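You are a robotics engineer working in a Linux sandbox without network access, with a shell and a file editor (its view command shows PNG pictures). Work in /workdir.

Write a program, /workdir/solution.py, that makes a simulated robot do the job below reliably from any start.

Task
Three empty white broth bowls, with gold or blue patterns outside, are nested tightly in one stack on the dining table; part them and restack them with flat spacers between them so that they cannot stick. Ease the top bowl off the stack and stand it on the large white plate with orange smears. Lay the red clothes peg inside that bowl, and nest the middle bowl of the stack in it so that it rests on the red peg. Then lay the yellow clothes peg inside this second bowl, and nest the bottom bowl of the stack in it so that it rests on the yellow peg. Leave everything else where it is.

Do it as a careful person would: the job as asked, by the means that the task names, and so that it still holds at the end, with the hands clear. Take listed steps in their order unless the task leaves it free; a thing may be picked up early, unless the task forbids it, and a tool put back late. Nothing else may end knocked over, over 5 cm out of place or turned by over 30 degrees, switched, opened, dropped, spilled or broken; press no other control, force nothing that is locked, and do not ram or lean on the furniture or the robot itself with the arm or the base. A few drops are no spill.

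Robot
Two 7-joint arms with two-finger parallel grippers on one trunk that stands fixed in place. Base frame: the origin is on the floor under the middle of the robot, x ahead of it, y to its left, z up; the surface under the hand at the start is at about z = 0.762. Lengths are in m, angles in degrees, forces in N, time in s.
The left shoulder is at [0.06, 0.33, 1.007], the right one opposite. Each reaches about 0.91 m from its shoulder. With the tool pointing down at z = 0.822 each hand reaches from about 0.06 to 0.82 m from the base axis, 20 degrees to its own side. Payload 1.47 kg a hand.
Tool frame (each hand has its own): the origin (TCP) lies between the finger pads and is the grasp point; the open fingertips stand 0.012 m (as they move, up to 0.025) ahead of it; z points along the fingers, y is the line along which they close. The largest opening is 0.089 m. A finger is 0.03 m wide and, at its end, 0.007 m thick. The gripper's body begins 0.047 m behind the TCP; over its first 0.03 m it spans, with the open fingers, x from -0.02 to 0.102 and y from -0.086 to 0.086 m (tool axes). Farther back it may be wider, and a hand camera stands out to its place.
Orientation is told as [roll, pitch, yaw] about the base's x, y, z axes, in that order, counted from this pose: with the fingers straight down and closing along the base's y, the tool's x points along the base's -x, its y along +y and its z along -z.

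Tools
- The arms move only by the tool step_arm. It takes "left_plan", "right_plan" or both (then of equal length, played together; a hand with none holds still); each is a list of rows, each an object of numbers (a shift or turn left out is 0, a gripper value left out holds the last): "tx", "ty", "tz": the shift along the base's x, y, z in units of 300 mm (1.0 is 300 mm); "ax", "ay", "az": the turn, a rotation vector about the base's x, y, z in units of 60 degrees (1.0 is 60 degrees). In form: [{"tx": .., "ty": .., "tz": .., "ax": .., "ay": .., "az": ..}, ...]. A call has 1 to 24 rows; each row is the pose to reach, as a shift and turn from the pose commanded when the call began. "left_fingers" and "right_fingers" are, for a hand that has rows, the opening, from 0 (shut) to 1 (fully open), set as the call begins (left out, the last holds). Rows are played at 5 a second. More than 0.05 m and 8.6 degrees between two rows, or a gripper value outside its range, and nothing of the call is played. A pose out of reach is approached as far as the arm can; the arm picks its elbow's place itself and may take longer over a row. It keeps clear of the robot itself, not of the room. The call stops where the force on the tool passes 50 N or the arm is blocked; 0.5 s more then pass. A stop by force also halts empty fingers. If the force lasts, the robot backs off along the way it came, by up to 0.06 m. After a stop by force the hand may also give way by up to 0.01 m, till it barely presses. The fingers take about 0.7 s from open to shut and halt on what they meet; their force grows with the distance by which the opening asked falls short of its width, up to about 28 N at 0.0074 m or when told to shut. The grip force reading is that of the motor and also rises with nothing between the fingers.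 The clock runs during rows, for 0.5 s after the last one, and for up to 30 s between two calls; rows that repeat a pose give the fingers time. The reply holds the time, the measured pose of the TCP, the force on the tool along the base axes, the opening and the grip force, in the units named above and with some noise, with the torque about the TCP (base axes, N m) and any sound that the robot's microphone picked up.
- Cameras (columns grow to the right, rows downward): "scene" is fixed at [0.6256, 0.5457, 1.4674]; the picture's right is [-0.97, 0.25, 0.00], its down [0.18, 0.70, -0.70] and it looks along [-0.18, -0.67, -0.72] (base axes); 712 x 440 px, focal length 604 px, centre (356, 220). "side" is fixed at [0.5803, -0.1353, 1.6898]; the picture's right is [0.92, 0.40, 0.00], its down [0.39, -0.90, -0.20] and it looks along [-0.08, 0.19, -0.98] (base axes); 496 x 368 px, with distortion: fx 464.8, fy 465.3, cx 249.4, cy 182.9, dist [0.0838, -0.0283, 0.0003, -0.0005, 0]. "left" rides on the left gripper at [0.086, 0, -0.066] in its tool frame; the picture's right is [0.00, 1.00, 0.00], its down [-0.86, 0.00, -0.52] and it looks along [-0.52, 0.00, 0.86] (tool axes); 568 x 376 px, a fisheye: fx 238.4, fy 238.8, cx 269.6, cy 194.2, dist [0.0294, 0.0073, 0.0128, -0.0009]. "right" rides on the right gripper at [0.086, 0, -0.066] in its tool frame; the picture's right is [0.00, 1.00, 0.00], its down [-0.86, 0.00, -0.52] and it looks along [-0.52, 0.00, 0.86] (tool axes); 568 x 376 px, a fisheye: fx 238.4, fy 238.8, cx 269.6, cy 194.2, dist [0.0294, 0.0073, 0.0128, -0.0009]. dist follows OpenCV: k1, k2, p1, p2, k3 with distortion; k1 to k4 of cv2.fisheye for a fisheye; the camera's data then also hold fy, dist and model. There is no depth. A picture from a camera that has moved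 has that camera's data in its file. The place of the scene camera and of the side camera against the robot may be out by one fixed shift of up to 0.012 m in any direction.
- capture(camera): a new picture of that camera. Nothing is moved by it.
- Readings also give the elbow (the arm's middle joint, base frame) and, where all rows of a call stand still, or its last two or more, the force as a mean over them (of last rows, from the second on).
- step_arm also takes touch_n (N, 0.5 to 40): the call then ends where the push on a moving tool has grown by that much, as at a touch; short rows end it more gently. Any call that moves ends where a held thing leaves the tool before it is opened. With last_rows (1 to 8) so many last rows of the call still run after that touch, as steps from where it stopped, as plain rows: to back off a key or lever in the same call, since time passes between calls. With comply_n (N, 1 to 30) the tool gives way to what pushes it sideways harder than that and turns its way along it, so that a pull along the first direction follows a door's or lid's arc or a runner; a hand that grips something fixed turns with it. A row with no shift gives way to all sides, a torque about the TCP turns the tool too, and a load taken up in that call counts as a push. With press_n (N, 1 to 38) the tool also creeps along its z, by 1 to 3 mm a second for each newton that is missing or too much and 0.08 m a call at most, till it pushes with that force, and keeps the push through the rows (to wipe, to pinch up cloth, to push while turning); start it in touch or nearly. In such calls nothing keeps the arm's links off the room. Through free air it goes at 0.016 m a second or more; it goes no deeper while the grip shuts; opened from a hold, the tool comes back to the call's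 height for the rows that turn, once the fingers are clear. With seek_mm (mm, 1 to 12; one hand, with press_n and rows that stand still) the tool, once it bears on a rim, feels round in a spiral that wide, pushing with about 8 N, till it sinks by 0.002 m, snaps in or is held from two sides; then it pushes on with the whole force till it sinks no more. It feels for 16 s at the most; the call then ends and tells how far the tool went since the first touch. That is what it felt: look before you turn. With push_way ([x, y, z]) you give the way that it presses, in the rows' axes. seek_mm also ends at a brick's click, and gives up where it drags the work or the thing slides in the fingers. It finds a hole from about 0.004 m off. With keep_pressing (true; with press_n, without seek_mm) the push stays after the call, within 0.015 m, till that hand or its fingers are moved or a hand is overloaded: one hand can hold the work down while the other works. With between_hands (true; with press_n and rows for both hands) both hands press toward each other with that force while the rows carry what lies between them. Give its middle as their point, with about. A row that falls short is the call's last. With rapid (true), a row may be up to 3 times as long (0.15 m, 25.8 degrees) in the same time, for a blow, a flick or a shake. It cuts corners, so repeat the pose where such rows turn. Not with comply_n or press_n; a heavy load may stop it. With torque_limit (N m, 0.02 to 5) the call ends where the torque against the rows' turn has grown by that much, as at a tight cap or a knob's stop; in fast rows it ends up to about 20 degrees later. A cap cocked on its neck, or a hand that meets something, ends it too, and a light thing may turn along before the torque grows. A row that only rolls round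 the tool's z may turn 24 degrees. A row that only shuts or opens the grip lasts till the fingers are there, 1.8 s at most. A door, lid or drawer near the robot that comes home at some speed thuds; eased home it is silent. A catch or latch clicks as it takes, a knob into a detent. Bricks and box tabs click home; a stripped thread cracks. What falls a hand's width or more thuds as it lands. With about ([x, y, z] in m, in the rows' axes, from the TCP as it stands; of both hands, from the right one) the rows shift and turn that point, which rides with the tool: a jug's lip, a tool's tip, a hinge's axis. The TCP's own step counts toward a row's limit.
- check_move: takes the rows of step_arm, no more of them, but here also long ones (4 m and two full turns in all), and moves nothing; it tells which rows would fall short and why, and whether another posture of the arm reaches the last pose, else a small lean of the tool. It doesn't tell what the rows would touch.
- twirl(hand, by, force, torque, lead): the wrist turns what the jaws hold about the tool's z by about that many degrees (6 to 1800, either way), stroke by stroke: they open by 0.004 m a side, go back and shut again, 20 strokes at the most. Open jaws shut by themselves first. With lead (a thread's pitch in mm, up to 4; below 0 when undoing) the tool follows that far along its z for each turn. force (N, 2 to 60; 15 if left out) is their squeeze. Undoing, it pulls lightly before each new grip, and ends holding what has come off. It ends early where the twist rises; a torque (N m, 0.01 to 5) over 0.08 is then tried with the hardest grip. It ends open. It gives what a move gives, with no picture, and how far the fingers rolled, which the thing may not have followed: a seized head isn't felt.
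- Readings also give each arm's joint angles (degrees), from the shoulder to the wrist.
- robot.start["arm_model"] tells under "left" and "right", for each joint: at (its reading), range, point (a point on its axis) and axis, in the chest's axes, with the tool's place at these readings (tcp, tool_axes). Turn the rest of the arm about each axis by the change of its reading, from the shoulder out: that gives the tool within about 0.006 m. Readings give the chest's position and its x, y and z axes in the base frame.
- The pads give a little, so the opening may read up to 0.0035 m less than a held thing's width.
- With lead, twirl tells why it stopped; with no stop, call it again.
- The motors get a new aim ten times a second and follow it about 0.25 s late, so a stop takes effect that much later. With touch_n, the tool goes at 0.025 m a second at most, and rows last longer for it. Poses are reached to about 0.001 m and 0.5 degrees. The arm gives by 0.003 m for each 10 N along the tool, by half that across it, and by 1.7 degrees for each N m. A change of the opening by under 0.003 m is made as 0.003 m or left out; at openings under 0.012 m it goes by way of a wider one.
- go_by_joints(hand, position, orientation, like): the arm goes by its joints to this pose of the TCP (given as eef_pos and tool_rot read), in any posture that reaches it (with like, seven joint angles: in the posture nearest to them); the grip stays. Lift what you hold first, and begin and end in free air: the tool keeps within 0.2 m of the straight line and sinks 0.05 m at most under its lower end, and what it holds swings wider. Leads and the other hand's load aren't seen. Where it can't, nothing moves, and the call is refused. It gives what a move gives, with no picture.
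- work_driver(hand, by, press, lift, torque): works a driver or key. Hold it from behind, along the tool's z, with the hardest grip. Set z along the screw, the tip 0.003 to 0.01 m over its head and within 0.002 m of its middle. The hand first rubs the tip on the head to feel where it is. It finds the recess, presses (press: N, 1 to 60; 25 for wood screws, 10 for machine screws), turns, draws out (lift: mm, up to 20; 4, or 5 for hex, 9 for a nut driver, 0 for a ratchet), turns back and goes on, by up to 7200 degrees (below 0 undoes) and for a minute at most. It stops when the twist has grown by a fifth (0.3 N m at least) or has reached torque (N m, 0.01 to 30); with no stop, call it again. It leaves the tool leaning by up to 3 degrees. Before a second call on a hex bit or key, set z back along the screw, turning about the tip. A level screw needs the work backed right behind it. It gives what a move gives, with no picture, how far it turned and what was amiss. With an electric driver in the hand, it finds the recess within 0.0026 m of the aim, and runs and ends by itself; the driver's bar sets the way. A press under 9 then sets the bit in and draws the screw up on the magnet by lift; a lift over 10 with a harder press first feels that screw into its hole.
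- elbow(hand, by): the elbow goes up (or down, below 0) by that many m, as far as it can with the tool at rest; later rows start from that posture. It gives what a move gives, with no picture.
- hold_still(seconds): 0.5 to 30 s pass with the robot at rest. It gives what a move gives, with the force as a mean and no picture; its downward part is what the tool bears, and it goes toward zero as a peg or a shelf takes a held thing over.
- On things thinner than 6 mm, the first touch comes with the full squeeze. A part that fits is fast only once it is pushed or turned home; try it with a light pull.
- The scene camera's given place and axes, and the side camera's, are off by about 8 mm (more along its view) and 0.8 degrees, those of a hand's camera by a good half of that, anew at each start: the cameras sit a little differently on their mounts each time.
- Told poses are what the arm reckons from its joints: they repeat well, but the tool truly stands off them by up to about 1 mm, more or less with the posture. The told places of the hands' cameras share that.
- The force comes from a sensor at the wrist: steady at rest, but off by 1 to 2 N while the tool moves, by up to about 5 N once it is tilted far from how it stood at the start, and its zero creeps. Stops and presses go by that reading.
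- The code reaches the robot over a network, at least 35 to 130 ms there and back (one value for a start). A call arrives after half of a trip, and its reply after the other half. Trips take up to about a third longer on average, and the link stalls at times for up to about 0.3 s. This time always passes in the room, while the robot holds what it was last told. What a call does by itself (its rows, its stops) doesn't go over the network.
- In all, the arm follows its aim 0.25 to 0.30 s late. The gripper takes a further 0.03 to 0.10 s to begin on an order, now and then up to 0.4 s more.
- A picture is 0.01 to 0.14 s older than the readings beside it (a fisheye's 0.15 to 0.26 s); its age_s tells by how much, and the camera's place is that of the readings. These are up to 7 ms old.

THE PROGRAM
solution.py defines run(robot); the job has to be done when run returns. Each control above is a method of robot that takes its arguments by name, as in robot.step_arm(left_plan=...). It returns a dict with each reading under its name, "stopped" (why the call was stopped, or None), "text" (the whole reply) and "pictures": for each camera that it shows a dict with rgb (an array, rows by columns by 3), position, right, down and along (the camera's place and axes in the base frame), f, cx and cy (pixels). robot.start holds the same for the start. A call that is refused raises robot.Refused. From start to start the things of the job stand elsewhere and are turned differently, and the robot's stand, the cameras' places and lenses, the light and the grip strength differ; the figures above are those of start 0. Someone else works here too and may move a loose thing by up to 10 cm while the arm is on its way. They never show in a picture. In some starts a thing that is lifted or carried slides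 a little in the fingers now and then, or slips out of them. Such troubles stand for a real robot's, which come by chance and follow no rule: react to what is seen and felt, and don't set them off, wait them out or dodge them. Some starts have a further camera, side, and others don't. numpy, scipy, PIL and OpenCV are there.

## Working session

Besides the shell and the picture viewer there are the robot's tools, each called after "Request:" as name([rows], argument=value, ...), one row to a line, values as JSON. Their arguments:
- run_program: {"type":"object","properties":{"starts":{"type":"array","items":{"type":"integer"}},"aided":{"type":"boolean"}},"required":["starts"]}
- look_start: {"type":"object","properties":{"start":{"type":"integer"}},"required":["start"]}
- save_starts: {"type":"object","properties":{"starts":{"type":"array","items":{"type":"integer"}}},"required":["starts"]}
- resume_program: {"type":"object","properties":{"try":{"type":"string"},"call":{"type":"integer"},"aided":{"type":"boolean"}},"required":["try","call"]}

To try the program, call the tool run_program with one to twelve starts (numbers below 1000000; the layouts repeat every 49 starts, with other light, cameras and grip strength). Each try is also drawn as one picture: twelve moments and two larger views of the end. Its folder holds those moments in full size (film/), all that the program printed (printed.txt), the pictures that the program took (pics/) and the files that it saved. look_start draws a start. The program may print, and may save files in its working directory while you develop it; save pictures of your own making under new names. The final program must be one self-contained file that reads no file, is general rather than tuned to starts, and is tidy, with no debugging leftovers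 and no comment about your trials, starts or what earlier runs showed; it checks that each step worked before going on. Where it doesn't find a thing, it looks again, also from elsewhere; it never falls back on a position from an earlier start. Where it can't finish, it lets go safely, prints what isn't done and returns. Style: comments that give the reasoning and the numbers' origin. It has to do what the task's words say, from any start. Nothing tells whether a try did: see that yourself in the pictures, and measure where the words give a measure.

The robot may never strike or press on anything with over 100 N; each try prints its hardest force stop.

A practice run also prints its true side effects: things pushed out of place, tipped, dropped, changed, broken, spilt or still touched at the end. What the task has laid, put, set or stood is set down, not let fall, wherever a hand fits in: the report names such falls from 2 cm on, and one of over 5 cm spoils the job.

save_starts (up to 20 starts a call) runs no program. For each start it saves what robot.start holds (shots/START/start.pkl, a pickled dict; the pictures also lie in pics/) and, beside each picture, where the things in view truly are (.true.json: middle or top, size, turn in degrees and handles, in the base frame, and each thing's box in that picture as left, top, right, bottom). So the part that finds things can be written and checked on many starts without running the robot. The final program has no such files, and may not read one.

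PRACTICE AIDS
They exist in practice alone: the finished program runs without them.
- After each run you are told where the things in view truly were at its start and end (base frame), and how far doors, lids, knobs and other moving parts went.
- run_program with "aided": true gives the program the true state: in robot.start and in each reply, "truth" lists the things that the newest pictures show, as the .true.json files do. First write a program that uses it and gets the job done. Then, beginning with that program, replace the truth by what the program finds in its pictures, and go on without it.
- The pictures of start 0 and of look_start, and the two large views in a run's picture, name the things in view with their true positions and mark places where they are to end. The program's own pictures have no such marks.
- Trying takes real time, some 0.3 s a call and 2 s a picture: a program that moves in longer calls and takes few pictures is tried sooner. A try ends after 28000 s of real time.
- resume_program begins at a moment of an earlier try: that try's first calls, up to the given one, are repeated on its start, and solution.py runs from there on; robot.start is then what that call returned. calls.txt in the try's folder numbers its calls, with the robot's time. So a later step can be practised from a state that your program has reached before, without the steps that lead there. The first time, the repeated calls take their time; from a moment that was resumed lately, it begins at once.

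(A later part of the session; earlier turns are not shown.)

```bash
cd /workdir && cat src/d_plan.py
```

```text
# ---------------------------------------------------------------- choosing grasps

ROOMY, TIGHT = 0.018, 0.003             # clearance that is ample, and the least that is accepted
HOVER = TABLE + 0.235                   # a TCP this high clears everything, also on go_by_joints' dip
OWN_SIDE = 0.27                         # an arm may cross the middle by this much; the other waits beyond
DRAG_GRID = 0.015
RIM_OPENING = BOWL_THICK + 0.019
RELEASE = PEG_W + 0.010                 # opening that frees a peg and stays off a bowl's wall
EASY = 7.0                              # a pinch that costs less is not worth improving on
REGRASP = 2.0                           # the cost of laying a peg aside to take it anew
RISES = (0.012, 0.025, 0.04, 0.06, 0.085)
LEANS = np.radians(np.arange(-16, 65, 4))
EASES = np.radians([0, 4, 8, 12])


@dataclass
class Plan:
    """A pose at which a hand takes or leaves something, reached from straight above."""
    hand: str
    at: np.ndarray
    axes: np.ndarray
    width: float
    cost: float
    clearance: float
    joints: np.ndarray                  # the posture at the hovering height above it
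    point: np.ndarray = None            # where the fingers meet a peg, or where its middle is laid
    hold: tuple = None


# How a peg lies in the fingers: the hand's heading and lean as it took it, and how far ahead
# of the peg's middle it is pinched.
Hold = namedtuple("Hold", "heading lean ahead")


def hovering(at):
    return np.maximum(at, [-np.inf, -np.inf, HOVER])


def crowding(clearance):
    """The cost of a clearance: nothing when ample, 1 at 0.013, 9 at the least."""
    return np.where(clearance >= TIGHT, (np.maximum(ROOMY - clearance, 0) / 0.005) ** 2, np.inf)


class Planner:
    """Rates candidate poses of the hands in a scene. A cost of 1 stands for a mild drawback."""

    def __init__(self, arms, scene):
        self.arms, self.scene = arms, scene

    def rate(self, hand, at, axes, widths, floor=TABLE, slide=np.zeros(3), posture=None, budget=np.inf):
        """The cost of crowding and of reach for coming down to each pose, sliding on by `slide` and
        going up again; also the clearance and the posture above. What exceeds the budget is dropped.
        With a load the arm comes straight from a given posture, since it can't unwind its wrist on the way."""
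        arm, count = self.arms[hand], len(at)
        budget, widths = np.broadcast_to(budget, count), np.broadcast_to(widths, count)
        places = np.linspace(0, 1, 1 + int(np.ceil(np.linalg.norm(slide) / 0.015)))[:, None] * slide
        ends = places[[0, -1]] if len(places) > 1 else places
        reach = np.min([arm.spare_reach(at + end, axes) for end in ends], 0)
        cost = np.where(reach > 0.003, (np.maximum(0.02 - reach, 0) / 0.015) ** 2, np.inf)
        clear, postures = np.full(count, np.inf), np.zeros((count, 7))
        live = np.flatnonzero(cost < budget)
        for offset in [*places, *(end + rise * UP for rise in RISES for end in ends)]:
            for width in np.unique(widths[live]):
                part = live[widths[live] == width]
                clear[part] = np.minimum(
                    clear[part], self.scene.hand_clearance(at[part] + offset, axes[part], width, floor))
            live = live[cost[live] + crowding(clear[live]) < budget[live]]
        total = np.full(count, np.inf)
        if len(live):
            at, axes = at[live], axes[live]
            joints, reached = (arm.solve(at, axes) if posture is None else
                               arm.follow(np.tile(posture, (len(at), 1)), at, axes, 60))
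            spare, side = np.full(len(live), np.pi), np.sign(arm.shoulder[1])
            for place in [*(at + end for end in ends[::-1]), hovering(at)]:
                joints, there = arm.follow(joints, place, axes)
                centres, radii = arm.spheres(joints)
                reached &= there & (side * centres[..., 1] - radii > -OWN_SIDE).all(1)
                clear[live] = np.minimum(clear[live], self.scene.clearance(centres, radii))
                spare = np.minimum(spare, np.minimum(joints - arm.low, arm.high - joints).min(1))
            reached &= side * at[:, 1] - 0.08 > -OWN_SIDE
            strain = (np.maximum(np.radians(40) - spare, 0) / np.radians(25)) ** 2
            total[live] = np.where(reached, cost[live] + crowding(clear[live]) + strain, np.inf)
            postures[live] = joints
        return total, clear, postures

    def cheapest(self, hand, at, axes, widths, cost, limit=np.inf, **way):
        """The index and the Plan of the candidate with the least cost under the limit, or None.
        Candidates are rated in the order of their own cost, till that alone rules out the rest."""
        best, widths, order = None, np.broadcast_to(widths, len(at)), np.argsort(cost, kind="stable")
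        order = order[(cost[order] < limit) & (self.arms[hand].spare_reach(at[order], axes[order]) > 0)]
        for first in range(0, len(order), 120):
            batch = order[first:first + 120]
            if cost[batch[0]] >= limit:
                break
            extra, clear, joints = self.rate(hand, at[batch], axes[batch], widths[batch],
                                             budget=limit - cost[batch], **way)
            k = np.argmin(cost[batch] + extra)
            i = batch[k]
            if cost[i] + extra[k] < limit:
                limit = cost[i] + extra[k]
                best = i, Plan(hand, at[i], axes[i], widths[i], limit, clear[k], joints[k])
        return best

    def bowl_grasp(self, rim, seat, ribs, depth):
        """Choose the hand and the rib, such that the bowl can also be set on its seat; `ribs` holds
        a rib's heading here and there."""
        taking = Planner(self.arms, self.scene.without_nest(rim))
        setting = Planner(self.arms, self.scene.without_nest(seat, SPACED))
        around, flip = combinations(np.arange(0, 2 * np.pi, RIBS), (1, -1))
        angle, seat_angle = ribs[0] + around, ribs[1] + around
        apart = np.abs(wrapped(angle[:, None] - seat_angle))
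        carry = np.where((flip[:, None] == flip) & (apart < 2.5 * RIBS), (apart / np.radians(60)) ** 2, np.inf)
        best = None
        for hand in HANDS:
            at, axes = rim_poses(rim, angle, flip, depth)
            cost, clear, joints = taking.rate(hand, at, axes, RIM_OPENING)
            cost += (setting.rate(hand, *rim_poses(seat, seat_angle, flip, depth), RIM_OPENING)[0] + carry).min(1)
            # From its own side the hand leaves the other one a free view; a tilted rim is freest where it is high.
            cost += 0.5 - 0.5 * np.sin(angle) * np.sign(self.arms[hand].shoulder[1])
            cost += 2 * gap(self.arms[hand].shoulder, rim.centre) - 6 * rim.outward(angle)[:, 2]
            i = cost.argmin()
            if cost[i] < (best.cost if best else np.inf):
                best = Plan(hand, at[i], axes[i], RIM_OPENING, cost[i], clear[i], joints[i], hold=(angle[i], flip[i], depth))
        return best

    def bowl_drop(self, hand, joints, pose, rim, seat, rib):
        """Choose the pose that sets the held bowl level on its seat, however it now hangs in the fingers,
        with the rib that is held in line with the given one."""
        out = swing(rim.axis, UP) @ (pose.at - rim.centre)
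        turning = wrapped(rib - np.arctan2(out[1], out[0]), RIBS) + RIBS * np.arange(-2, 3)
        rotations = turn(np.outer(turning, UP)) @ swing(rim.axis, UP)
        at, axes = seat.centre + rotations @ (pose.at - rim.centre), rotations @ pose.axes
        found = self.cheapest(hand, at, axes, RIM_OPENING, (turning / np.radians(60)) ** 2, posture=joints)
        return found and found[1]

    def route(self, hand, joints, start, end, width, load, step):
        """Poses that carry a load (spheres in tool axes) from above `start` to above `end`: as low as
        is clear, so that it can't fall far, and round the mug, where it would be lost. None if there is no way."""
        arm, options = self.arms[hand], []
        count = len(between(start, end, step)) + 2
        share = (1 - np.cos(np.linspace(0, np.pi, count + 1)))[:, None] / 2
        axes = turn(share * turn_between(start.axes, end.axes)) @ start.axes
        across = unit(np.cross(UP, end.at - start.at))
        for height, bulge in zip(*combinations(np.arange(max(start.at[2], end.at[2]), HOVER + 0.03, 0.006),
                                               (0, -0.04, 0.04, -0.08, 0.08))):
            at = start.at + share * (end.at - start.at) + np.sin(np.pi * share) * bulge * across
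            at[:, 2] = height
            carried = at[:, None] + load[0] @ axes.transpose(0, 2, 1)
            clear = min(self.scene.hand_clearance(at, axes, width).min(), self.scene.clearance(carried, load[1]).min())
            if clear > 0.012 and arm.spare_reach(at, axes).min() > 0.003:
                path = carried.mean(1)
                risk = area_value(self.scene.bare, path) < 0.02
                if self.scene.mug:
                    risk |= gap(path, self.scene.mug.centre) < MUG_R + 0.025
                options.append((height + 0.3 * abs(bulge) + 0.4 * risk.mean(), at))
        for _, at in sorted(options, key=lambda option: option[0])[:8]:
            posture = joints[None]
            for pose in zip(at, axes):
                posture, there = arm.follow(posture, pose[0][None], pose[1][None])
                if not there[0] or self.scene.clearance(*arm.spheres(posture))[0] < 0.008:
                    break
            else:
                return [Pose(*pose) for pose in zip(at, axes)]
        return None


class PegPlanner(Planner):
    """Plans how a peg gets into the middle of a bowl, where its ends rest on the rising floor."""

    def __init__(self, arms, scene, bowl):
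        super().__init__(arms, scene)
        self.floor = bowl.centre[2] - BOWL_H + bowl_floor(PEG_L / 2)
        self.spot = np.r_[bowl.centre[:2], self.floor + PEG_H / 2]

        # The cost of getting there, by hand and lean: a far bowl is out of an upright hand's reach.
        lean, heading = combinations(LEANS, np.radians(np.arange(0, 360, 20)))
        poses, outside = pinch_poses(self.spot, heading, lean, self.floor), Planner(arms, scene.without(bowl))
        self.reach = {hand: outside.rate(hand, *poses, RELEASE, self.floor)[0].reshape(len(LEANS), -1).min(1)
                      for hand in HANDS}

    def hands_near(self, peg):
        return sorted(HANDS, key=lambda hand: gap(self.arms[hand].shoulder, peg.centre))

    def laying_cost(self, hand, lean, ahead):
        """What it costs to lay a peg that is held in each of these ways into the bowl."""
        reach = np.interp(lean[:, None] - np.outer(np.sign(lean), EASES), LEANS, np.minimum(self.reach[hand], 99))
        return np.min(reach + [fitting_costs(*hold) for hold in zip(lean, ahead)], 1)

    def grasp(self, peg, hand, limit=np.inf, rough=False):
        """Choose how to pinch a peg. A far peg needs a leaning hand, and one that lies across the
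        reach is taken askew: the flat pads turn it square as they shut."""
        every = 2 if rough else 1
        along, skew, lean, flip, slack = combinations(
            np.arange(-0.028, 0.029, 0.007)[::every], np.radians(np.arange(-45, 46, 7.5))[::every],
            LEANS[::every], (0, np.pi), (0.011, 0.006))
        floor = peg.centre[2] - PEG_H / 2
        points = peg.centre + along[:, None] * level(peg.heading)
        at, axes = pinch_poses(points, peg.heading + skew + flip, lean, floor)

        # The opening has to let the part of the pad that reaches down pass the peg on both sides.
        slope = np.maximum(np.abs(np.tan(lean)), 1e-6)
        pad = np.minimum(2 * FINGER_HALF / np.cos(lean), PEG_H * (slope + 1 / slope))
        widths = pad * np.abs(np.tan(skew)) + (PEG_W + 2 * slack) / np.cos(skew)
        widths = 0.004 * np.ceil(widths / 0.004 - 0.1)

        # A hold that won't go into a bowl costs a second pinch.
        ahead = along * np.cos(flip)
        cost = ((lean / np.radians(50)) ** 2 + (skew / np.radians(40)) ** 2 + (along / 0.024) ** 2
                + 0.8 * (slack < 0.01) + np.minimum(self.laying_cost(hand, lean, ahead), REGRASP))

        # Taken askew near its end, a peg would be squeezed out from between the pads; all the more
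        # since the fingertips move ahead as they shut.
        advance = (fingertip(PEG_W) - fingertip(widths)) * np.sin(lean)
        cost[(np.abs(ahead - advance) + 0.025 * np.abs(np.sin(skew)) > 0.03) | (widths > JAW_MAX)] = np.inf

        # Turning square and going up, the peg's ends must not catch on anything.
        if floor < TABLE + 0.002:
            for share, rise in ((0.5, 0), (1, 0), (1, 0.03), (1, 0.06), (1, 0.09)):
                for end in (-PEG_L / 2, PEG_L / 2):
                    ends = points + (end - along)[:, None] * level(peg.heading + share * skew) + rise * UP
                    cost[((skew != 0) | (rise > 0)) & (self.scene.distance(ends) < PEG_W / 2)] += 4

        found = self.cheapest(hand, at, axes, widths, cost, limit, floor=floor)
        if not found:
            return None
        i, plan = found
        plan.point, plan.hold = points[i], Hold(peg.heading + skew[i] + flip[i], lean[i], ahead[i])
        return plan

    def drag(self, peg, limit):
        """Find how to slide a peg under a fingertip to where it can be pinched: one finger needs
        far less room than two, and the hand may be rolled any way. The peg's way is searched on a
        grid. Gives the Plan for the first stretch that one pose of the hand can do, and its slide."""
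        along, heading, lean, spin, widths = combinations(
            (-0.027, -0.014, 0, 0.014, 0.027), np.radians(np.arange(-180, 180, 7.5)),
            np.radians(np.arange(4, 69, 4)), np.radians(np.arange(-120, 121, 20)), (0, 0.05, JAW_MAX))
        hand = self.hands_near(peg)[0]
        arm = self.arms[hand]
        axes = tool_axes(heading, lean) @ turn(np.outer(spin, UP))
        points = peg.centre + PEG_H / 2 * UP + along[:, None] * level(peg.heading)
        at = points - lowest_tip(axes, widths)
        own = 0.3 * (lean / np.radians(35)) ** 2 + 0.3 * (along / 0.027) ** 2 + 0.2 * (widths > 0)
        outward = level(heading) @ (peg.centre - arm.shoulder) > 0
        one_finger = (widths == 0) | (np.abs(axes[:, 2, 1]) * widths > 0.012)
        line = np.linspace(-0.5, 0.5, 7)[:, None] * PEG_L * level(peg.heading)
        room = min(self.scene.distance(peg.centre + line).min(), 0.014)
        edge = min(area_value(self.scene.bare, peg.centre + line).min(), 0.015)

        def slide_to(node):
            return DRAG_GRID * np.array([*node, 0])

        @lru_cache(maxsize=None)
        def holds(node):
            """The cost of each pose of the hand with the peg at that node."""
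            there, centre = at + slide_to(node), peg.centre + slide_to(node)
            cost = np.full(len(at), np.inf, np.float32)
            if node != (0, 0) and (self.scene.distance(centre + line).min() < room
                                   or area_value(self.scene.bare, centre + line).min() < edge):
                return cost
            live = np.flatnonzero(outward & one_finger)
            live = live[arm.spare_reach(there[live], axes[live]) > 0.004]
            for width in np.unique(widths[live]):
                part = live[widths[live] == width]
                for every in (23, 5, 1):
                    clear = self.scene.hand_clearance(there[part], axes[part], width, every=every)
                    total = own[part] + crowding(clear)
                    keep = np.argsort(total, kind="stable")[:min(np.isfinite(total).sum(), 400 * every)]
                    part, total = part[keep], total[keep]
                cost[part] = total
            return cost

        # Dijkstra's search; a step costs its length, more where the hand is crowded.
        best, queue, done = None, [(1.0, [(0, 0)])], set()
        while queue and queue[0][0] < limit and len(done) < 60:
            cost, path = heapq.heappop(queue)
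            node = path[-1]
            if node in done:
                continue
            done.add(node)
            for taker in self.hands_near(peg) if len(path) > 1 else ():
                grasp = self.grasp(Peg(peg.centre + slide_to(node), peg.heading), taker, limit - cost, rough=True)
                if grasp:
                    best, limit = path, cost + grasp.cost
            if best is path and limit - cost < EASY:
                break
            for step in zip(*combinations((-1, 0, 1), (-1, 0, 1))):
                after = (node[0] + step[0], node[1] + step[1])
                if after not in done and np.hypot(*after) * DRAG_GRID < 0.17:
                    hold = np.maximum(holds(node), holds(after)).min()
                    if np.isfinite(hold):
                        heapq.heappush(queue, (cost + np.hypot(*step) * (0.3 + 0.15 * hold), path + [after]))
        if best is None:
            return None

        choice = None
        for count in range(1, len(best)):
            slide = slide_to(best[count])
            cost = np.max([holds(node) for node in best[:count + 1]], 0)
            found = self.cheapest(hand, at, axes, widths, np.where(np.isfinite(cost), own, np.inf), slide=slide)
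            if found and (choice is None or found[1].cost < choice[0].cost + 1):
                choice = replace(found[1], point=points[found[0]]), slide
        return choice

    def lay(self, grasp, spots, cost, floor):
        """Choose how to lay the peg, once it is held by that grasp, with its middle on one of the spots."""
        spot, turning, ease = combinations(np.arange(len(spots)), np.radians(np.arange(-170, 171, 10)), EASES)
        heading = grasp.hold.heading + turning
        at, axes, own = laying_poses(spots[spot], heading, grasp.hold, ease)
        cost = cost(spots[spot], heading) + own + (turning / np.radians(120)) ** 2
        found = self.cheapest(grasp.hand, at, axes, RELEASE, cost, 2 * EASY, floor=floor, posture=grasp.joints)
        return found and replace(found[1], point=spots[spot[found[0]]])

    def lay_aside(self, grasp):
        """Lay the peg on bare table where a hand that reaches the bowl can take it again, more upright."""
        takers = [self.arms[hand] for hand in HANDS if self.reach[hand][LEANS < np.radians(30)].min() < EASY]
        spots = area_points(TABLE + PEG_H / 2)[::8, ::8].reshape(-1, 3)
        spots = spots[(self.scene.distance(spots) > PEG_L / 2 + 0.004)
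                      & (area_value(self.scene.bare, spots) > 0.025)]

        def regrasp(spot, heading):
            cost = np.full(len(spot), np.inf)
            for lean in np.radians([0, 12, 24]):
                at, axes = pinch_poses(spot, heading, lean + 0 * heading, TABLE)
                near = np.flatnonzero(np.max([arm.spare_reach(at, axes) for arm in takers], 0) > 0.02)
                clear = self.scene.hand_clearance(at[near], axes[near], PEG_W + 0.022, every=3)
                cost[near] = np.minimum(cost[near], crowding(clear) + lean)
            line = spot + np.linspace(-0.5, 0.5, 5)[:, None, None] * PEG_L * level(heading)
            room = np.min([self.scene.distance(line + rise * UP) for rise in (0, 0.05, 0.1)], (0, 1)) - PEG_W
            edge = area_value(self.scene.bare, line).min(0)
            return cost + crowding(room) + 4 * gap(spot, grasp.point) + (np.maximum(0.025 - edge, 0) / 0.012) ** 2

        return self.lay(grasp, spots, regrasp, TABLE) if takers and len(spots) else None

    def move(self, peg):
        """The cheapest pinch with its lay: in the bowl or, failing that, aside."""
        best, limit = (None, None), np.inf
        for hand in self.hands_near(peg):
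            grasp = self.grasp(peg, hand, limit)
            if not grasp:
                continue
            lay = self.lay(grasp, self.spot[None], lambda spot, heading: 0.0, self.floor)
            if not lay or lay.cost > EASY or fitting_costs(grasp.hold.lean, grasp.hold.ahead).min() > REGRASP:
                aside = self.lay_aside(grasp)
                lay = replace(aside, cost=aside.cost + REGRASP) if aside else lay
            if lay and grasp.cost + lay.cost < limit:
                best, limit = (grasp, lay), grasp.cost + lay.cost
        return best


def rim_poses(rim, angle, flip, depth):
    """Poses with the fingers astride a bowl's wall, which slopes in by 20 degrees, `depth` under the rim."""
    out, slope = rim.outward(angle), np.radians(20)
    z = -np.cos(slope) * rim.axis - np.sin(slope) * out
    y = np.asarray(flip)[..., None] * (np.cos(slope) * out - np.sin(slope) * rim.axis)
    at = rim.centre + BOWL_WALL[-1][0] * out + (depth - fingertip(BOWL_THICK)) * z
    return Pose(at, np.stack([np.cross(y, z), y, z], -1))


def lowest_tip(axes, width):
    """From the TCP to where the fingertips will touch: a corner, or the middle of a nearly level edge."""
    corners = [np.stack(np.broadcast_arrays(x * FINGER_HALF, y * (width / 2 + out), fingertip(width)), -1)
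               for x, y, out in zip(*combinations((-1, 1), (-1, 1), (0, FINGER_THICK)))]
    corners = np.stack(corners, -2) @ np.swapaxes(axes, -1, -2)
    weights = np.exp((corners[..., 2].min(-1, keepdims=True) - corners[..., 2]) / 0.002)
    return np.sum(corners * weights[..., None], -2) / weights.sum(-1)[..., None]


def pinch_poses(points, heading, lean, floor):
    """Poses at which the pads pinch a peg at `points`, with their lowest corner on the floor.
    Of a leaning pad only a triangle reaches down beside the peg; its centroid is what holds."""
    axes = tool_axes(heading, lean)
    tip = fingertip(PEG_W)
    inset = np.minimum(FINGER_HALF, PEG_H / 3 / np.maximum(np.abs(np.sin(lean)), 1e-6))
    centroid = np.stack([-np.sign(lean) * (FINGER_HALF - inset), 0 * lean, tip - PEG_H / 3 + 0 * lean], -1)
    at = points - np.einsum("nij,nj->ni", axes, centroid)
    at[:, 2] = floor + tip * np.cos(lean) + FINGER_HALF * np.abs(np.sin(lean))
    return at, axes


def laying_poses(spots, heading, hold, ease):
    """Poses that lay a held peg with its middle on the spots, and their cost. The hand stands
    more upright by `ease` than when it took the peg; one end then touches first."""
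    (at,), (axes,) = pinch_poses(hold.ahead * level([0.0]), 0.0, np.array([hold.lean]), -PEG_H / 2)
    middle, axes = -at @ axes, tool_axes(heading, hold.lean - np.sign(hold.lean) * ease)
    return spots + np.outer(PEG_L / 2 * np.sin(ease), UP) - axes @ middle, axes, (ease / np.radians(8)) ** 2


@lru_cache(maxsize=None)
def fitting_costs(lean, ahead):
    """For each of the EASES, the cost of fitting the hand into a bowl with a peg that it holds like this."""
    scene, floor = Scene(bowls=(Ring((TABLE + BOWL_H) * UP),)), TABLE + bowl_floor(PEG_L / 2)
    at, axes, cost = laying_poses((floor + PEG_H / 2) * UP, 0 * EASES, Hold(0.0, lean, ahead), EASES)
    clear = np.min([scene.hand_clearance(at + rise * UP, axes, RELEASE, floor) for rise in (0, *RISES)], 0)
    return cost + crowding(clear)
```

```bash
cd /workdir && cat src/e_drive.py; cat dev/dbg.py; cat dev/shots.py
```

```text
# ---------------------------------------------------------------- moving

class Driver:
    """The robot's controls in metres and rotation matrices, with its latest readings."""

    def __init__(self, robot):
        self.robot, self.now = robot, robot.start
        self.arms = {hand: Arm(robot.start, hand) for hand in HANDS}

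    def pose(self, hand):
        rotation = Rotation.from_euler("xyz", self.now[hand + "_tool_rot"], degrees=True)
        return Pose(np.array(self.now[hand + "_eef_pos"], float), rotation.as_matrix() @ DOWNWARD)

    def joints(self, hand):
        return np.radians(self.now[hand + "_joint angles"])

    def width(self, hand):
        return self.now[hand + "_width"]

    def force(self, hand):
        return np.array(self.now[hand + "_wrist_force"], float)

    def rows(self, hand, poses):
        start = self.pose(hand)
        return [dict(zip(("tx", "ty", "tz", "ax", "ay", "az"), map(float, np.r_[
            (at - start.at) / 0.3, turn_between(start.axes, axes) / np.radians(60)]))) for at, axes in poses]

    def play(self, hand, poses, **options):
        """Go through the poses, 24 to a call. Gives the reason if the arm was stopped."""
        poses = [part for pair in zip([self.pose(hand), *poses], poses) for part in between(*pair, 0.04)]
        for first in range(0, len(poses), 24):
            self.now = self.robot.step_arm(**{hand + "_plan": self.rows(hand, poses[first:first + 24])}, **options)
            if self.now["stopped"]:
                break
        return self.now["stopped"]

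    def glide(self, hand, at, axes=None, step=0.03, **options):
        """Go straight to a pose in rows of at most `step`."""
        start = self.pose(hand)
        return self.play(hand, between(start, Pose(at, start.axes if axes is None else axes), step), **options)

    def shift(self, hand, by, step=0.03, **options):
        return self.glide(hand, self.pose(hand).at + by, step=step, **options)

    def jaws(self, hand, width):
        """Set the opening; four still rows give the fingers the time that they need."""
        self.play(hand, [self.pose(hand)] * 4, **{hand + "_fingers": float(np.clip(width / JAW_MAX, 0, 1))})

    def rest(self, seconds=0.5):
        self.now = self.robot.hold_still(seconds=seconds)

    def jump(self, hand, at, axes, joints=None):
        """Go by the joints to a pose in free air, in the posture that was planned for it."""
        if joints is None:
            joints = self.arms[hand].solve(at[None], axes[None])[0][0]
        angles = Rotation.from_matrix(axes @ DOWNWARD).as_euler("xyz", degrees=True)
        try:
            self.now = self.robot.go_by_joints(hand=hand, position=at.tolist(), orientation=angles.tolist(),
                                               like=np.degrees(joints).tolist())
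        except self.robot.Refused:
            self.glide(hand, at, axes)
        self.expect(hand, at, 0.02)

    def expect(self, hand, at, within=0.004):
        if self.now["stopped"] or np.linalg.norm(self.pose(hand).at - at) > within:
            raise Trouble(f"the {hand} hand didn't get where it was sent ({self.now['stopped'] or 'out of reach'})")

    def creep(self, hand, at, axes=None):
        """Go slowly to a pose near things, ready to stop at a touch. The force reading is off by
        up to 2 N on the move, so a touch is told from 4 N on."""
        self.glide(hand, at, axes, step=0.02, touch_n=4)
        self.expect(hand, at)

    def touch_down(self, hand, height, force):
        """Go down in short rows till the touch that is due at that height; gives how much higher it came."""
        at = self.pose(hand).at
        touched = self.glide(hand, np.r_[at[:2], height - 0.009], step=0.002, touch_n=force)
        return self.pose(hand).at[2] - height if touched else -np.inf

    def rise(self, hand):
        self.glide(hand, hovering(self.pose(hand).at), step=0.02)

    def spheres(self):
        """Spheres that cover both arms and hands as they stand."""
        parts = []
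        for hand in HANDS:
            (at, axes), (centres, radii, _) = self.pose(hand), hand_spheres(round(self.width(hand), 3))
            arm_centres, arm_radii = self.arms[hand].spheres(self.joints(hand)[None])
            parts += [(at + centres @ axes.T, radii), (arm_centres[0], arm_radii)]
        return [np.concatenate(part) for part in zip(*parts)]


# Viewpoints: the TCP's place, and the lean and roll of the hand in degrees. A hand waits at its
# own side, from where it overlooks the other's work; the tours see all that the hands can reach.
WAITING = {"left": (0.50, 0.37, 1.08, 33, 25), "right": (0.50, -0.37, 1.08, 33, -25)}
TOURS = ({"left": ((0.53, 0.13, 1.03, 14, 0), (0.73, 0.22, 1.03, 25, 0), WAITING["left"]),
          "right": ((0.52, -0.12, 1.03, 14, 0), (0.73, -0.01, 1.03, 25, 0), WAITING["right"])},
         {"left": ((0.36, 0.14, 1.06, 14, 0), (0.62, 0.03, 1.10, 25, 0), (0.72, 0.33, 1.05, 28, 0)),
          "right": ((0.36, -0.14, 1.06, 14, 0), (0.68, -0.22, 1.06, 25, 0))})


class Eyes:
    """The two hand cameras."""

    def __init__(self, driver):
        self.driver, self.errors = driver, {}

    def shoot(self, hand):
        self.driver.rest()              # a picture is up to 0.26 s old, so stand still for longer than that
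        picture = self.driver.robot.capture(camera=hand)["pictures"][hand]
        axes = Rotation.from_matrix(np.transpose([picture[name] for name in ("right", "down", "along")])).as_matrix()
        return picture["rgb"], Camera(picture, np.array(picture["position"], float), axes), self.driver.spheres()

    def view(self, hand, shot=None):
        rgb, camera, spheres = shot or self.shoot(hand)
        return View(rgb, camera.corrected(self.errors[hand]), spheres)

    def go(self, hand, viewpoint):
        at, axes = np.array(viewpoint[:3]), tool_axes(0.0, *np.radians(viewpoint[3:]))
        if np.linalg.norm(self.driver.pose(hand).at - at) > 0.005:
            self.driver.jump(hand, at, axes)

    def withdraw(self, hand):
        """Take an empty hand straight up out of the work, open it and send it to wait."""
        if self.driver.pose(hand).at[2] < HOVER - 0.005:
            self.driver.rise(hand)
        if self.driver.width(hand) < JAW_MAX - 0.003:
            self.driver.jaws(hand, JAW_MAX)
        self.go(hand, WAITING[hand])

    def tour(self, viewpoints):
        """Views from the viewpoints. A hand's first tour also shows how its camera sits."""
        for hand in HANDS:
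            self.withdraw(hand)
        views = []
        for hand in HANDS:
            shots = []
            for viewpoint in viewpoints[hand]:
                self.go(hand, viewpoint)
                shots.append(self.shoot(hand))
            if hand not in self.errors:
                (at, axes), camera = self.driver.pose(hand), shots[-1][1]
                self.errors[hand] = mount_error(Camera(camera.lens, (camera.at - at) @ axes, axes.T @ camera.axes),
                                                [shot[0] for shot in shots], self.driver.width(hand))
            views += [self.view(hand, shot) for shot in shots]
            self.withdraw(hand)
        return views
import pickle,time,traceback
def LOG(*x):
    with open('log.txt','a') as f: f.write(' '.join(map(str,x))+'\n')
def mm(v): return '['+','.join(f'{1000*x:.0f}' for x in v)+']'
def mm1(v): return '['+','.join(f'{1000*x:.1f}' for x in v)+']'
G={'shots':[],'tag':''}
def things(name): return [t for t in G['d'].now.get('truth',[]) if t['name']==name]
def brief():
    s=' '.join(f"B{mm(t['centre'])}t{t['tilt']}y{t['yaw']:.0f}" for t in things('broth bowl'))
    s+=' '+' '.join(f"P{mm(t['centre'])}h{(t['yaw']+90)%180:.0f}t{t['tilt']}" for t in things('clothes peg'))
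    return s+' '+' '.join(f"L{mm(t['centre'])}" for t in things('plate'))+' '+' '.join(f"M{mm(t['centre'])}" for t in things('mug'))
def ringerr(r,name='broth bowl',h=0.0365):
    T=things(name)
    if not T: return mm(r.centre)+f't{np.degrees(r.tilt):.1f}'
    t=min(T,key=lambda t:np.linalg.norm(np.array(t['centre'])+h*r.axis-r.centre))
    return 'e'+mm1(r.centre-np.array(t['centre'])-h*r.axis)+f"t{np.degrees(r.tilt):.1f}/{t['tilt']}"
def wrap(owner,name,after=None,before=None):
    f=owner[name] if isinstance(owner,dict) else getattr(owner,name)
    def g(*a,**k):
        if before: before(*a,**k)
        t=time.process_time(); r=f(*a,**k); G['dt']=time.process_time()-t
        if after: after(r,*a,**k)
        return r
    if isinstance(owner,dict): owner[name]=g
    else: setattr(owner,name,g)
def T(): return f"{G['d'].now['t']:4.0f}"
def pl(p): return 'none' if not p else f'{p.hand[0]} c{p.cost:.1f} cl{1000*p.clearance:.0f} lean{np.degrees(np.arccos(-p.axes[2,2])):.0f} w{1000*p.width:.0f} at{mm(p.at)}'
wrap(Driver,'__init__',lambda r,s,robot:G.update(d=s))
wrap(Eyes,'shoot',lambda r,s,h:G['shots'].append(dict(hand=h,tag=G['tag'],pic={k:v for k,v in r[1].lens.items() if k!='rgb'},now={k:v for k,v in s.driver.now.items() if k!='pictures'})))
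wrap(Eyes,'tour',lambda r,s,v:G.update(tag='',errors=s.errors),lambda s,v:G.update(tag='tour'))
def _scene(sc,views):
    LOG(T(),f"SCENE #{len(G['shots'])-len(views)}+{len(views)}",*[ringerr(b) for b in sc.bowls],'plate',sc.plate and ringerr(sc.plate,'plate',0.0095),'mug',sc.mug and mm(sc.mug.centre[:2]),f'{np.degrees(sc.handle):.0f}','|',brief())
wrap(globals(),'find_scene',_scene)
def _peg(p,views,scene,colour):
    TT=things('clothes peg')
    if p and TT:
        t=min(TT,key=lambda t:np.linalg.norm(p.centre-t['centre'])); s='e'+mm1(p.centre-t['centre'])+f" {(np.degrees(p.heading)-t['yaw'])%180-90:.0f}"
    else: s=p and mm(p.centre)
    LOG('      ',colour,s,p and [round(float(x),2) for x in sorted(filter(None,(peg_shows(v,scene,colour,p) for v in views)),reverse=True)[:3]])
wrap(globals(),'find_peg',_peg)
def _fit(r,views,kind,*a,**k):
    if len(views)<=2: LOG(T(),f"  fit #{len(G['shots'])-1}",ringerr(r[0]) if kind is BOWL else ringerr(r[0],'plate',0.0095),f's{r[1]:.2f} v{r[2]:.2f}')
wrap(globals(),'fit_ring',_fit)
wrap(Job,'move_bowl',None,lambda s,sc,rim,under:LOG(T(),'MOVE BOWL step',s.step))
wrap(Job,'move_peg',None,lambda s,*a:LOG(T(),'MOVE PEG step',s.step))
wrap(Job,'take_bowl',lambda r,s,sc,p,*a:LOG(T(),'  taken w',s.driver.width(p.hand),'F',s.driver.force(p.hand),'rib',np.round(np.degrees(r))),lambda s,sc,p,*a:LOG('       plan',pl(p),np.round(np.degrees(p.hold[0])),int(p.hold[1]),p.hold[2]))
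wrap(Driver,'jaws',lambda r,s,h,w:w==0 and LOG(T(),'  shut',s.width(h),np.round(s.force(h)-G['f0'],1)),lambda s,h,w:G.update(f0=s.force(h)))
def _over(r,view,colour,end,along):
    TT=things('clothes peg'); t=TT and min(TT,key=lambda t:np.linalg.norm(end-t['centre']))
    LOG('       overhang',round(1000*r,1),'true',t and round(1000*float((t['centre']-end)@along+PEG_L/2),1))
wrap(globals(),'peg_overhang',_over)
wrap(Job,'take_peg',lambda r,s,p:LOG(T(),'  taken w',s.driver.width(p.hand),brief()),lambda s,p:LOG('       pinch',pl(p),f'h{np.degrees(p.hold.heading)%360:.0f} l{np.degrees(p.hold.lean):.0f} a{1000*p.hold.ahead:.0f}'))
wrap(Job,'slide_peg',lambda r,s,*a:LOG(T(),'  slid',brief()),lambda s,p,sl:LOG('       slide',pl(p),mm(sl)))
wrap(Job,'carry',lambda r,s,h,*a:LOG(T(),'  carried z',s.driver.pose(h).at[2],'w',s.driver.width(h),brief()),lambda s,h,sc,p,*a:LOG('       to',pl(p)))
wrap(Driver,'touch_down',lambda r,s,h,*a:LOG(T(),f'  touch {1000*r:.1f} F',s.force(h),'w',s.width(h)))
def _play(r,s,h,*a,**k):
    snd=[l[:110] for l in s.now['text'].split('\n') if l.strip() and not any(k in l for k in ('t: ','left_','right_','chest','joints allow','stopped in'))]
    if snd or (r and k.get('touch_n',9)>3.5): LOG(T(),'  !',h,mm(s.pose(h).at),s.force(h),(r or '')[:100],snd,brief())
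wrap(Driver,'play',_play)
wrap(Driver,'jump',_play)
_init=Trouble.__init__
def _tr(s,msg): LOG(T(),'TROUBLE',msg,'|',brief()); _init(s,msg)
Trouble.__init__=_tr
_run=run
def run(robot):
    t=time.time()
    try: _run(robot)
    except Exception: LOG(traceback.format_exc()); raise
    finally:
        LOG(T(),'END',f'{time.time()-t:.0f}s real',brief())
        pickle.dump(dict(views=G['shots'],errors=G.get('errors'),start={k:v for k,v in robot.start.items() if k!='pictures'}),open('shots.pkl','wb'))
import sys,pickle,glob,os; sys.path.insert(0,'/workdir/dev')
from vis import *
def load_run(folder):
    D=pickle.load(open(folder+'/shots.pkl','rb'))
    files=sorted(f for f in glob.glob(folder+'/pics/*.png') if not os.path.basename(f).startswith('000_'))
    d=Driver(Fake(D['start']))
    def view(n):
        v=D['views'][n]; d.now=v['now']
        rgb=cv2.imread(files[n])[...,::-1]
        w=View(rgb,cam_of(v['pic']).corrected(D['errors'][v['hand']]),d.spheres()); w.raw=rgb; w.hand=v['hand']; w.truth=v['now'].get('truth'); w.pose=d.pose(v['hand']); w.now=v['now']
        return w
    return D,view,len(files)
def draw(im,view,ring,kind=BOWL,col=(255,0,0),s=1,n=90):
    a=np.linspace(0,2*np.pi,n,endpoint=False)
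    P=view.camera.project(ring.centre-kind.depth*ring.axis+kind.radius*ring.outward(a))
    for p in P:
        if np.abs(p).max()<2000: cv2.circle(im,tuple(np.rint(((p+0.5)*s-0.5)*16).astype(int)),16,col,-1,cv2.LINE_AA,4)
def big(view,s=2):
    return np.ascontiguousarray(cv2.resize(view.raw,None,fx=s,fy=s,interpolation=cv2.INTER_CUBIC))
def scene_of(view,first,count=6,pegs=('red','yellow')):
    views=[view(k) for k in range(first,first+count)]
    sc=find_scene(views); P={c:find_peg(views,sc,c) for c in pegs}
    sc.low,sc.bare=map_table(views,sc,[p for p in P.values() if p])
    return views,sc,P
```

```bash
cd /workdir && cat src/f_job.py
```

```text
# ---------------------------------------------------------------- the job

PEGS = ("red", "yellow")
STEPS = ("stand the top bowl on the plate", "lay the red peg in the first bowl",
         "nest the middle bowl on the red peg", "lay the yellow peg in the second bowl",
         "nest the bottom bowl on the yellow peg")
ROUNDS = 30                             # looks at the table: five steps, a few slides of a peg, and mishaps


def other_hand(hand):
    return HANDS[hand == HANDS[0]]


def nested_count(rim):
    """How many bowls are nested on the table under a rim of that height."""
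    return 1 + int(round((rim.centre[2] - TABLE - BOWL_H) / NESTED))


def stack_rim(centre, count):
    return Ring(np.r_[centre[:2], TABLE + BOWL_H + (count - 1) * NESTED])


def seat_on(plate, under):
    """Where the next bowl's rim belongs: over the plate, or over the rim of the bowl with the peg."""
    return Ring(under.centre + SPACED * UP if under else plate.centre + (PLATE_FLOOR + BOWL_H - PLATE_H) * UP)


def is_seated(rim, plate, under):
    """Without the peg a rim would be 0.011 lower; a peg on its narrow side lifts it by 0.005 more."""
    off = rim.centre - seat_on(plate, under).centre
    if under:
        return np.hypot(*off[:2]) < 0.012 and -0.0055 < off[2] < 0.009 and rim.tilt < np.radians(8)
    return np.hypot(*off[:2]) < 0.025 and abs(off[2]) < 0.005 and rim.tilt < np.radians(4)


class Job:
    """Works from what the table shows: each round looks at it afresh and does the step that is due,
    so a thing that was moved or has slipped is simply found and taken again."""

    def __init__(self, robot):
        self.driver = Driver(robot)
        self.eyes = Eyes(self.driver)
        self.pile = []                  # rims of the bowls that are seated on the plate, the lowest first
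        self.stack = None               # top rim of the stack as it was last seen standing
        self.strangers = []             # other rims of a bowl's size that were there from the start
        self.rib = -np.pi / 2           # heading of a rib of the stack: a mere guess, till one is felt
        self.pile_rib = None
        self.set_down = False           # whether the bowl that was taken last was set on its seat, not dropped
        self.lays = dict.fromkeys(PEGS, 0)
        self.step = 0                   # index in STEPS of what is due
        self.in_hand = None             # a pose of the hand with the rim that it then held

    def advance(self):
        """Look, from more viewpoints if something is missing, and do what is due. False when nothing is."""
        views = []
        for viewpoints in TOURS:
            views += self.eyes.tour(viewpoints)
            try:
                action = self.due(views, insist=viewpoints is not TOURS[-1])
                break
            except Trouble:
                if viewpoints is TOURS[-1]:
                    raise
        if action:
            action()
        return bool(action)

    def due(self, views, insist):
        scene = find_scene(views)
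        if not scene.plate or not (self.stack or is_smeared(views, scene.plate)):
            raise Trouble("the plate isn't in sight")
        if insist and not scene.mug:
            raise Trouble("the mug, which the hands have to avoid, isn't in sight")
        bowl = self.sort_bowls(scene)
        count = len(self.pile)
        if count == 3:
            self.step = len(STEPS)
            return None

        pegs = {colour: find_peg(views, scene, colour) for colour in PEGS[max(count - 1, 0):]}
        scene.low, scene.bare = map_table(views, scene, [peg for peg in pegs.values() if peg])
        top = self.pile[-1] if count else None
        if top and top not in scene.bowls:          # a slipped bowl lies on it
            scene.bowls += (top,)
        elif top:
            colour, self.step = PEGS[count - 1], 2 * count - 1
            peg = pegs.pop(colour)
            if not peg:
                raise Trouble(f"the {colour} peg isn't in sight")
            # A peg is laid and seen to within 0.003 each; the limit grows, so that it isn't laid anew for ever.
            if gap(peg.centre, top.centre) > 0.006 + 0.002 * self.lays[colour]:
                for other in filter(None, pegs.values()):
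                    scene = scene.with_peg(other)
                return lambda: self.move_peg(scene, colour, peg, top)
        self.step = 2 * count
        return lambda: self.move_bowl(scene, bowl, top)

    def sort_bowls(self, scene):
        """Bring the pile and the stack up to date with the rims that are seen; gives the next bowl's rim."""
        if not self.stack:
            stacks = [rim for rim in scene.bowls if nested_count(rim) == 3]
            if not stacks:
                raise Trouble("the stack of three bowls isn't in sight")
            self.stack = min(stacks, key=lambda rim: gap(rim.centre, scene.plate.centre))
            self.strangers = [rim for rim in scene.bowls if rim is not self.stack]
        loose = [rim for rim in scene.bowls if all(gap(rim.centre, other.centre) > 0.02 for other in self.strangers)]

        pile = []
        for rim in sorted((rim for rim in loose if gap(rim.centre, scene.plate.centre) < 0.06), key=lambda rim: rim.centre[2]):
            pile = [old for old in pile or self.pile if old.centre[2] < rim.centre[2] - 0.006]
            known = self.pile[len(pile):]
            if (known and abs(rim.centre[2] - known[0].centre[2]) < 0.004 and gap(rim.centre, scene.plate.centre) < 0.035
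                    or self.set_down and is_seated(rim, scene.plate, pile[-1] if pile else None)):
                pile.append(rim)
                loose.remove(rim)

        left, bowl = 3 - len(pile), None
        if left:
            loose.sort(key=lambda rim: gap(rim.centre, self.stack.centre))
            upright = bool(loose) and loose[0].tilt < np.radians(3) and gap(loose[0].centre, scene.plate.centre) > 0.11
            if loose and (left == 1 or nested_count(loose[0]) >= left):
                bowl = loose[0]
            elif len(loose) > 1:        # the stack is one short, so the other one is the bowl that slipped
                bowl = loose[1]
            else:
                raise Trouble("not all bowls are in sight, right side up")
            if upright and (left > 1 or nested_count(loose[0]) == 1):
                self.stack = loose[0]
        self.pile = pile
        return bowl

    # ------------------------------------------------------------ bowls

    def move_bowl(self, scene, rim, under):
        """Take the bowl to its seat. One that lies askew on that seat may have knocked the peg aside,
        so it goes back where it came from, and the next look shows how the peg lies."""
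        standing, below = rim is self.stack, 2 - len(self.pile)
        home, rest = stack_rim(self.stack.centre, below + 1), stack_rim(self.stack.centre, below) if below else None
        rim, scene = home if standing else rim, scene.without(rim, self.stack)
        scene.bowls += (rest,) * bool(rest)
        back = under and gap(rim.centre, under.centre) < BOWL_R / 2
        seat, rib = (home, self.rib) if back else (seat_on(scene.plate, under), self.pile_rib if under else self.rib)

        # The next rim is 0.011 lower, and the fingertips have to stay above it.
        depth = 0.012 if standing and not below else 0.0085
        plan = Planner(self.driver.arms, scene).bowl_grasp(rim, seat, (self.rib, rib), depth)
        if not plan:
            raise Trouble("no hand can take the bowl and set it down")
        self.set_down = False
        felt = self.take_bowl(scene.without_nest(rim), plan, rim)
        self.rib = felt if standing else self.rib
        self.pile_rib = self.pile_rib if under else felt
        try:
            if not back:
                self.set_bowl(plan.hand, scene, seat, self.pile_rib, under)
                self.set_down = True
        finally:
            if not self.set_down and self.holds(plan.hand):     # both hands have to be free to look
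                self.set_bowl(plan.hand, scene, home, self.rib, rest, strict=False)

    def holds(self, hand):
        return 0.002 < self.driver.width(hand) < PEG_W + 0.004

    def check_bowl(self, hand, rim):
        """Make sure that a bowl is still there: close up or, where that shows white on white, from the other hand."""
        for name, least in ((hand, 0.42), (other_hand(hand), SURE)):
            seen, support, sight = fit_ring([self.eyes.view(name)], BOWL, rim, (6, 4, 2), **STANDING)
            if support > least and sight > 0.3 and gap(seen.centre, rim.centre) < 0.007:
                return
        raise Trouble("the bowl is no longer where it was seen")

    def take_bowl(self, scene, plan, rim):
        """Pinch the rim and ease the bowl up by 0.02. Gives the heading of the rib that is pinched."""
        driver, hand, (angle, flip, depth) = self.driver, plan.hand, plan.hold
        driver.jump(hand, hovering(plan.at), plan.axes, plan.joints)
        driver.jaws(hand, plan.width)
        for back in (0.035, 0):
            driver.creep(hand, plan.at - back * plan.axes[:, 2])
            self.check_bowl(hand, rim)

        # On a flat of the wall the bowl would sag and slip, so feel for a rib. Shutting beside one pushes
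        # the hand toward it; shutting on the next bowl as well pulls the hand down.
        for tries_left in range(4, -1, -1):
            driver.rest()
            empty, grip = driver.force(hand), driver.pose(hand)
            driver.jaws(hand, 0)
            push, width = driver.force(hand) - empty, driver.width(hand)
            double = width > BOWL_THICK + 0.0017 or push[2] < -1.6 and nested_count(rim) > 1 and rim.tilt == 0
            if self.holds(hand) and not double and (width > BOWL_THICK - 0.0012 or tries_left < 2):
                break
            missed = not self.holds(hand)
            driver.jaws(hand, plan.width)
            if missed or not tries_left:
                raise Trouble("the fingers didn't shut on one rim")
            seen, support, _ = fit_ring([self.eyes.view(hand)], BOWL, rim, (12, 8, 5, 3, 2), **STANDING)
            rim = Ring(np.r_[seen.centre[:2], rim.centre[2]], rim.axis) if support > SURE else rim
            step = np.interp(width, [0.0033, 0.0067], [RIBS / 2, RIBS / 5]) * (not double)
            step *= 1 if push @ rim.outward(angle + np.pi / 2) > 0 else -1
            angles, depth = angle + np.array([step, step - np.sign(step) * RIBS, 0]), depth - 0.0015 * double
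            poses = rim_poses(rim, angles, flip, depth)
            costs = Planner(driver.arms, scene).rate(hand, *poses, plan.width, posture=driver.joints(hand))[0]
            best = np.argmin(costs + [0, 3, 6])
            angle = angles[best]
            driver.creep(hand, poses.at[best], poses.axes[best])

        self.in_hand = grip, rim
        driver.shift(hand, 0.02 * rim.axis, step=0.003)
        driver.rest()
        if self.holds(hand) and empty[2] - driver.force(hand)[2] > 1.4 * BOWL_WEIGHT:
            driver.touch_down(hand, grip.at[2], 2 * BOWL_WEIGHT)
            driver.jaws(hand, plan.width)
            raise Trouble("the next bowl came up with it")
        return angle

    def held_rim(self, hand, view=None):
        """Where the held bowl's rim is now; it may have slid in the fingers since it was last seen."""
        if not self.holds(hand):
            raise Trouble("the bowl slipped out of the fingers")
        view = view or self.eyes.view(hand)
        pose, (then, rim) = self.driver.pose(hand), self.in_hand
        guess = rim.carried(then, pose)
        rim, support, _ = fit_ring([view], BOWL, guess, (8, 5, 3, 2), 0.005, 0.05)
        if support < 0.85:
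            rough = rough_ring([view], guess, pose.at + 0.02 * pose.axes[:, 2], 0.004, 0.15)
            other, better, _ = fit_ring([view], BOWL, rough, (5, 3, 2), 0.005, 0.05)
            rim, support = (other, better) if better > support + 0.08 else (rim, support)
        rim = rim if support > SURE else guess
        self.in_hand = pose, rim
        return rim

    def set_bowl(self, hand, scene, seat, rib, under, strict=True):
        """Carry the held bowl over and set it down. If strict, let go only where it sits as it should."""
        driver = self.driver
        rim, pose = self.held_rim(hand), driver.pose(hand)
        plan = Planner(driver.arms, scene.without(under)).bowl_drop(hand, driver.joints(hand), pose, rim, seat, rib)
        centres, radii = bowl_spheres(rim)
        self.carry(hand, scene, plan, ((centres - pose.at) @ pose.axes, radii), 0.015)

        view = self.eyes.view(hand)
        rim = self.held_rim(hand, view)
        if strict:
            seat = self.check_seat(hand, scene, under, rim, view)
        for height in (0.025, 0.007):
            pose, levelling = driver.pose(hand), swing(rim.axis, UP)
            at, axes = seat.centre + levelling @ (pose.at - rim.centre), levelling @ pose.axes
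            driver.glide(hand, at + max(rim.centre[2] - seat.centre[2], height) * UP, axes, step=0.005)
            driver.creep(hand, at + height * UP, axes)
            if height > 0.01:
                rim = self.held_rim(hand)
        high = driver.touch_down(hand, at[2], BOWL_WEIGHT + 0.3)
        if not self.holds(hand):
            raise Trouble("the bowl slipped out of the fingers")
        if strict and not -0.0055 < high < 0.009:
            raise Trouble("the bowl didn't come to rest at the right height")
        driver.jaws(hand, RIM_OPENING)
        driver.shift(hand, -0.03 * axes[:, 2], step=0.01)

    def check_seat(self, hand, scene, under, held, view):
        """See from above, and from where the other hand waits, that the seat is still there."""
        views = [view, self.eyes.view(other_hand(hand))]
        for each in views:
            each.cover(scene.mug, scene.handle, (*scene.without(under).bowls, held))
        kind, ring = (BOWL, under) if under else (PLATE, scene.plate)
        seen, support, sight = fit_ring(views, kind, ring, **STANDING)
        if sight > 0.25 and (support < 0.5 or gap(seen.centre, ring.centre) > 0.006):
            raise Trouble("the bowl's seat is no longer where it was seen")
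        ring = seen if sight > 0.25 else ring
        return seat_on(ring, None) if not under else seat_on(None, ring)

    def carry(self, hand, scene, plan, load, step):
        """Lift the load and take it to above the planned pose."""
        driver = self.driver
        route = plan and Planner(driver.arms, scene).route(
            hand, driver.joints(hand), driver.pose(hand), Pose(plan.at, plan.axes), driver.width(hand), load, step)
        if not route:
            raise Trouble("there is no clear way for the load")
        for poses in (between(driver.pose(hand), route[0], step), route[1:]):
            driver.play(hand, poses)
            if not self.holds(hand):
                raise Trouble("the load slipped out of the fingers")
            driver.expect(hand, poses[-1].at, 0.006)

    # ------------------------------------------------------------ pegs

    def move_peg(self, scene, colour, peg, bowl):
        """Bring the peg a stage nearer to lying in the bowl: slide it to where it can be pinched, set
        it aside where it can be pinched more upright, or lay it in."""
        planner = PegPlanner(self.driver.arms, scene, bowl)
        plan, lay = planner.move(peg)
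        if not plan or plan.cost > EASY:
            drag = planner.drag(peg, plan.cost if plan else np.inf)
            if drag:
                return self.slide_peg(*drag)
        if not plan:
            raise Trouble("no hand can take the peg and lay it down")
        grip = self.take_peg(plan)
        line = plan.point + (np.linspace(-0.5, 0.5, 7) * PEG_L - plan.hold.ahead)[:, None] * level(plan.hold.heading)
        load = (line - grip.at) @ grip.axes, np.full(len(line), 0.008)
        try:
            self.lay_peg(scene, lay, load, colour, bowl if gap(lay.point, bowl.centre) < 0.01 else None)
        except Trouble:
            if self.holds(plan.hand):   # put it back, so that both hands are free to look
                self.lay_peg(scene, replace(plan, at=grip.at), load, colour, None)
            raise

    def feel_down(self, plan, height, deeper=0.005):
        """Bring the fingertips down on what is due at that height of the TCP. Gives the true height."""
        driver, hand = self.driver, plan.hand
        driver.jump(hand, hovering(plan.at), plan.axes, plan.joints)
        driver.jaws(hand, plan.width)
        driver.creep(hand, np.r_[plan.at[:2], height + 0.014])
        high = driver.touch_down(hand, height, 2)
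        if not -deeper < high < 0.005:
            raise Trouble("the peg is no longer where it was seen")
        return height + high

    def slide_peg(self, plan, slide):
        self.feel_down(plan, plan.at[2])
        self.driver.shift(plan.hand, slide, step=0.005, press_n=3, push_way=[0, 0, -1])

    def take_peg(self, plan):
        """Feel for the surface beside the peg, then pinch it with the fingertips 0.001 over that.
        In a bowl the peg bridges the floor, which then lies deeper."""
        driver, hand = self.driver, plan.hand
        advance = (fingertip(PEG_W) - fingertip(plan.width)) * -plan.axes[2, 2]
        height = self.feel_down(plan, plan.at[2] - advance, deeper=0.009) + advance
        driver.glide(hand, np.r_[plan.at[:2], height + 0.001], plan.axes)
        driver.jaws(hand, 0)
        if not self.holds(hand):
            driver.jaws(hand, plan.width)
            raise Trouble("the fingers didn't shut on the peg")
        return driver.pose(hand)

    def lay_peg(self, scene, plan, load, colour, bowl):
        """Carry the held peg over and lay it down, in the bowl if one is given."""
        driver, hand, at = self.driver, plan.hand, plan.at
        self.carry(hand, scene, plan, load, 0.025)
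        if bowl:
            views = [self.eyes.view(hand), self.eyes.view(other_hand(hand))]
            seen, support, sight = fit_ring(views, BOWL, bowl, **STANDING)
            if sight > 0.4 and (support < 0.5 or gap(seen.centre, bowl.centre) > 0.007):
                raise Trouble("the bowl is no longer where it was seen")

            # Off the middle one end would ride up the floor, and the next bowl would lean on it.
            pose = driver.pose(hand)
            back, end = pose.at + load[0][[0, -1]] @ pose.axes.T
            along = unit(end - back)
            at = at - np.clip(peg_overhang(views[0], colour, end, along), -0.009, 0.009) * along * [1, 1, 0]
            self.lays[colour] += 1
        driver.creep(hand, at + 0.016 * UP, plan.axes)
        high = driver.touch_down(hand, at[2], 1.5)
        if not self.holds(hand):
            raise Trouble("the peg slipped out of the fingers")
        if bowl and not -0.007 < high < 0.016:
            raise Trouble("the peg didn't come to rest at the right height")
        driver.jaws(hand, RELEASE)

    def let_go(self):
        """Lower whatever is still held till it rests on something, and open the fingers only then."""
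        for hand in filter(self.holds, HANDS):
            self.driver.glide(hand, np.r_[self.driver.pose(hand).at[:2], TABLE], step=0.004, touch_n=4)
            self.driver.jaws(hand, RIM_OPENING)


def run(robot):
    job, mishaps = Job(robot), 0
    for _ in range(ROUNDS):
        try:
            if not job.advance():
                print("Done: the three bowls stand on the plate with a peg between each pair.")
                return
            mishaps = 0
        except (Trouble, robot.Refused) as trouble:
            print(f"While trying to {STEPS[job.step]}: {trouble}.")
            job.let_go()
            mishaps += 1
            if mishaps == 5:
                break
    print("Not done: " + "; ".join(STEPS[job.step:]) + ".")
    for hand in HANDS:
        with suppress(Trouble, robot.Refused):
            job.eyes.withdraw(hand)
```

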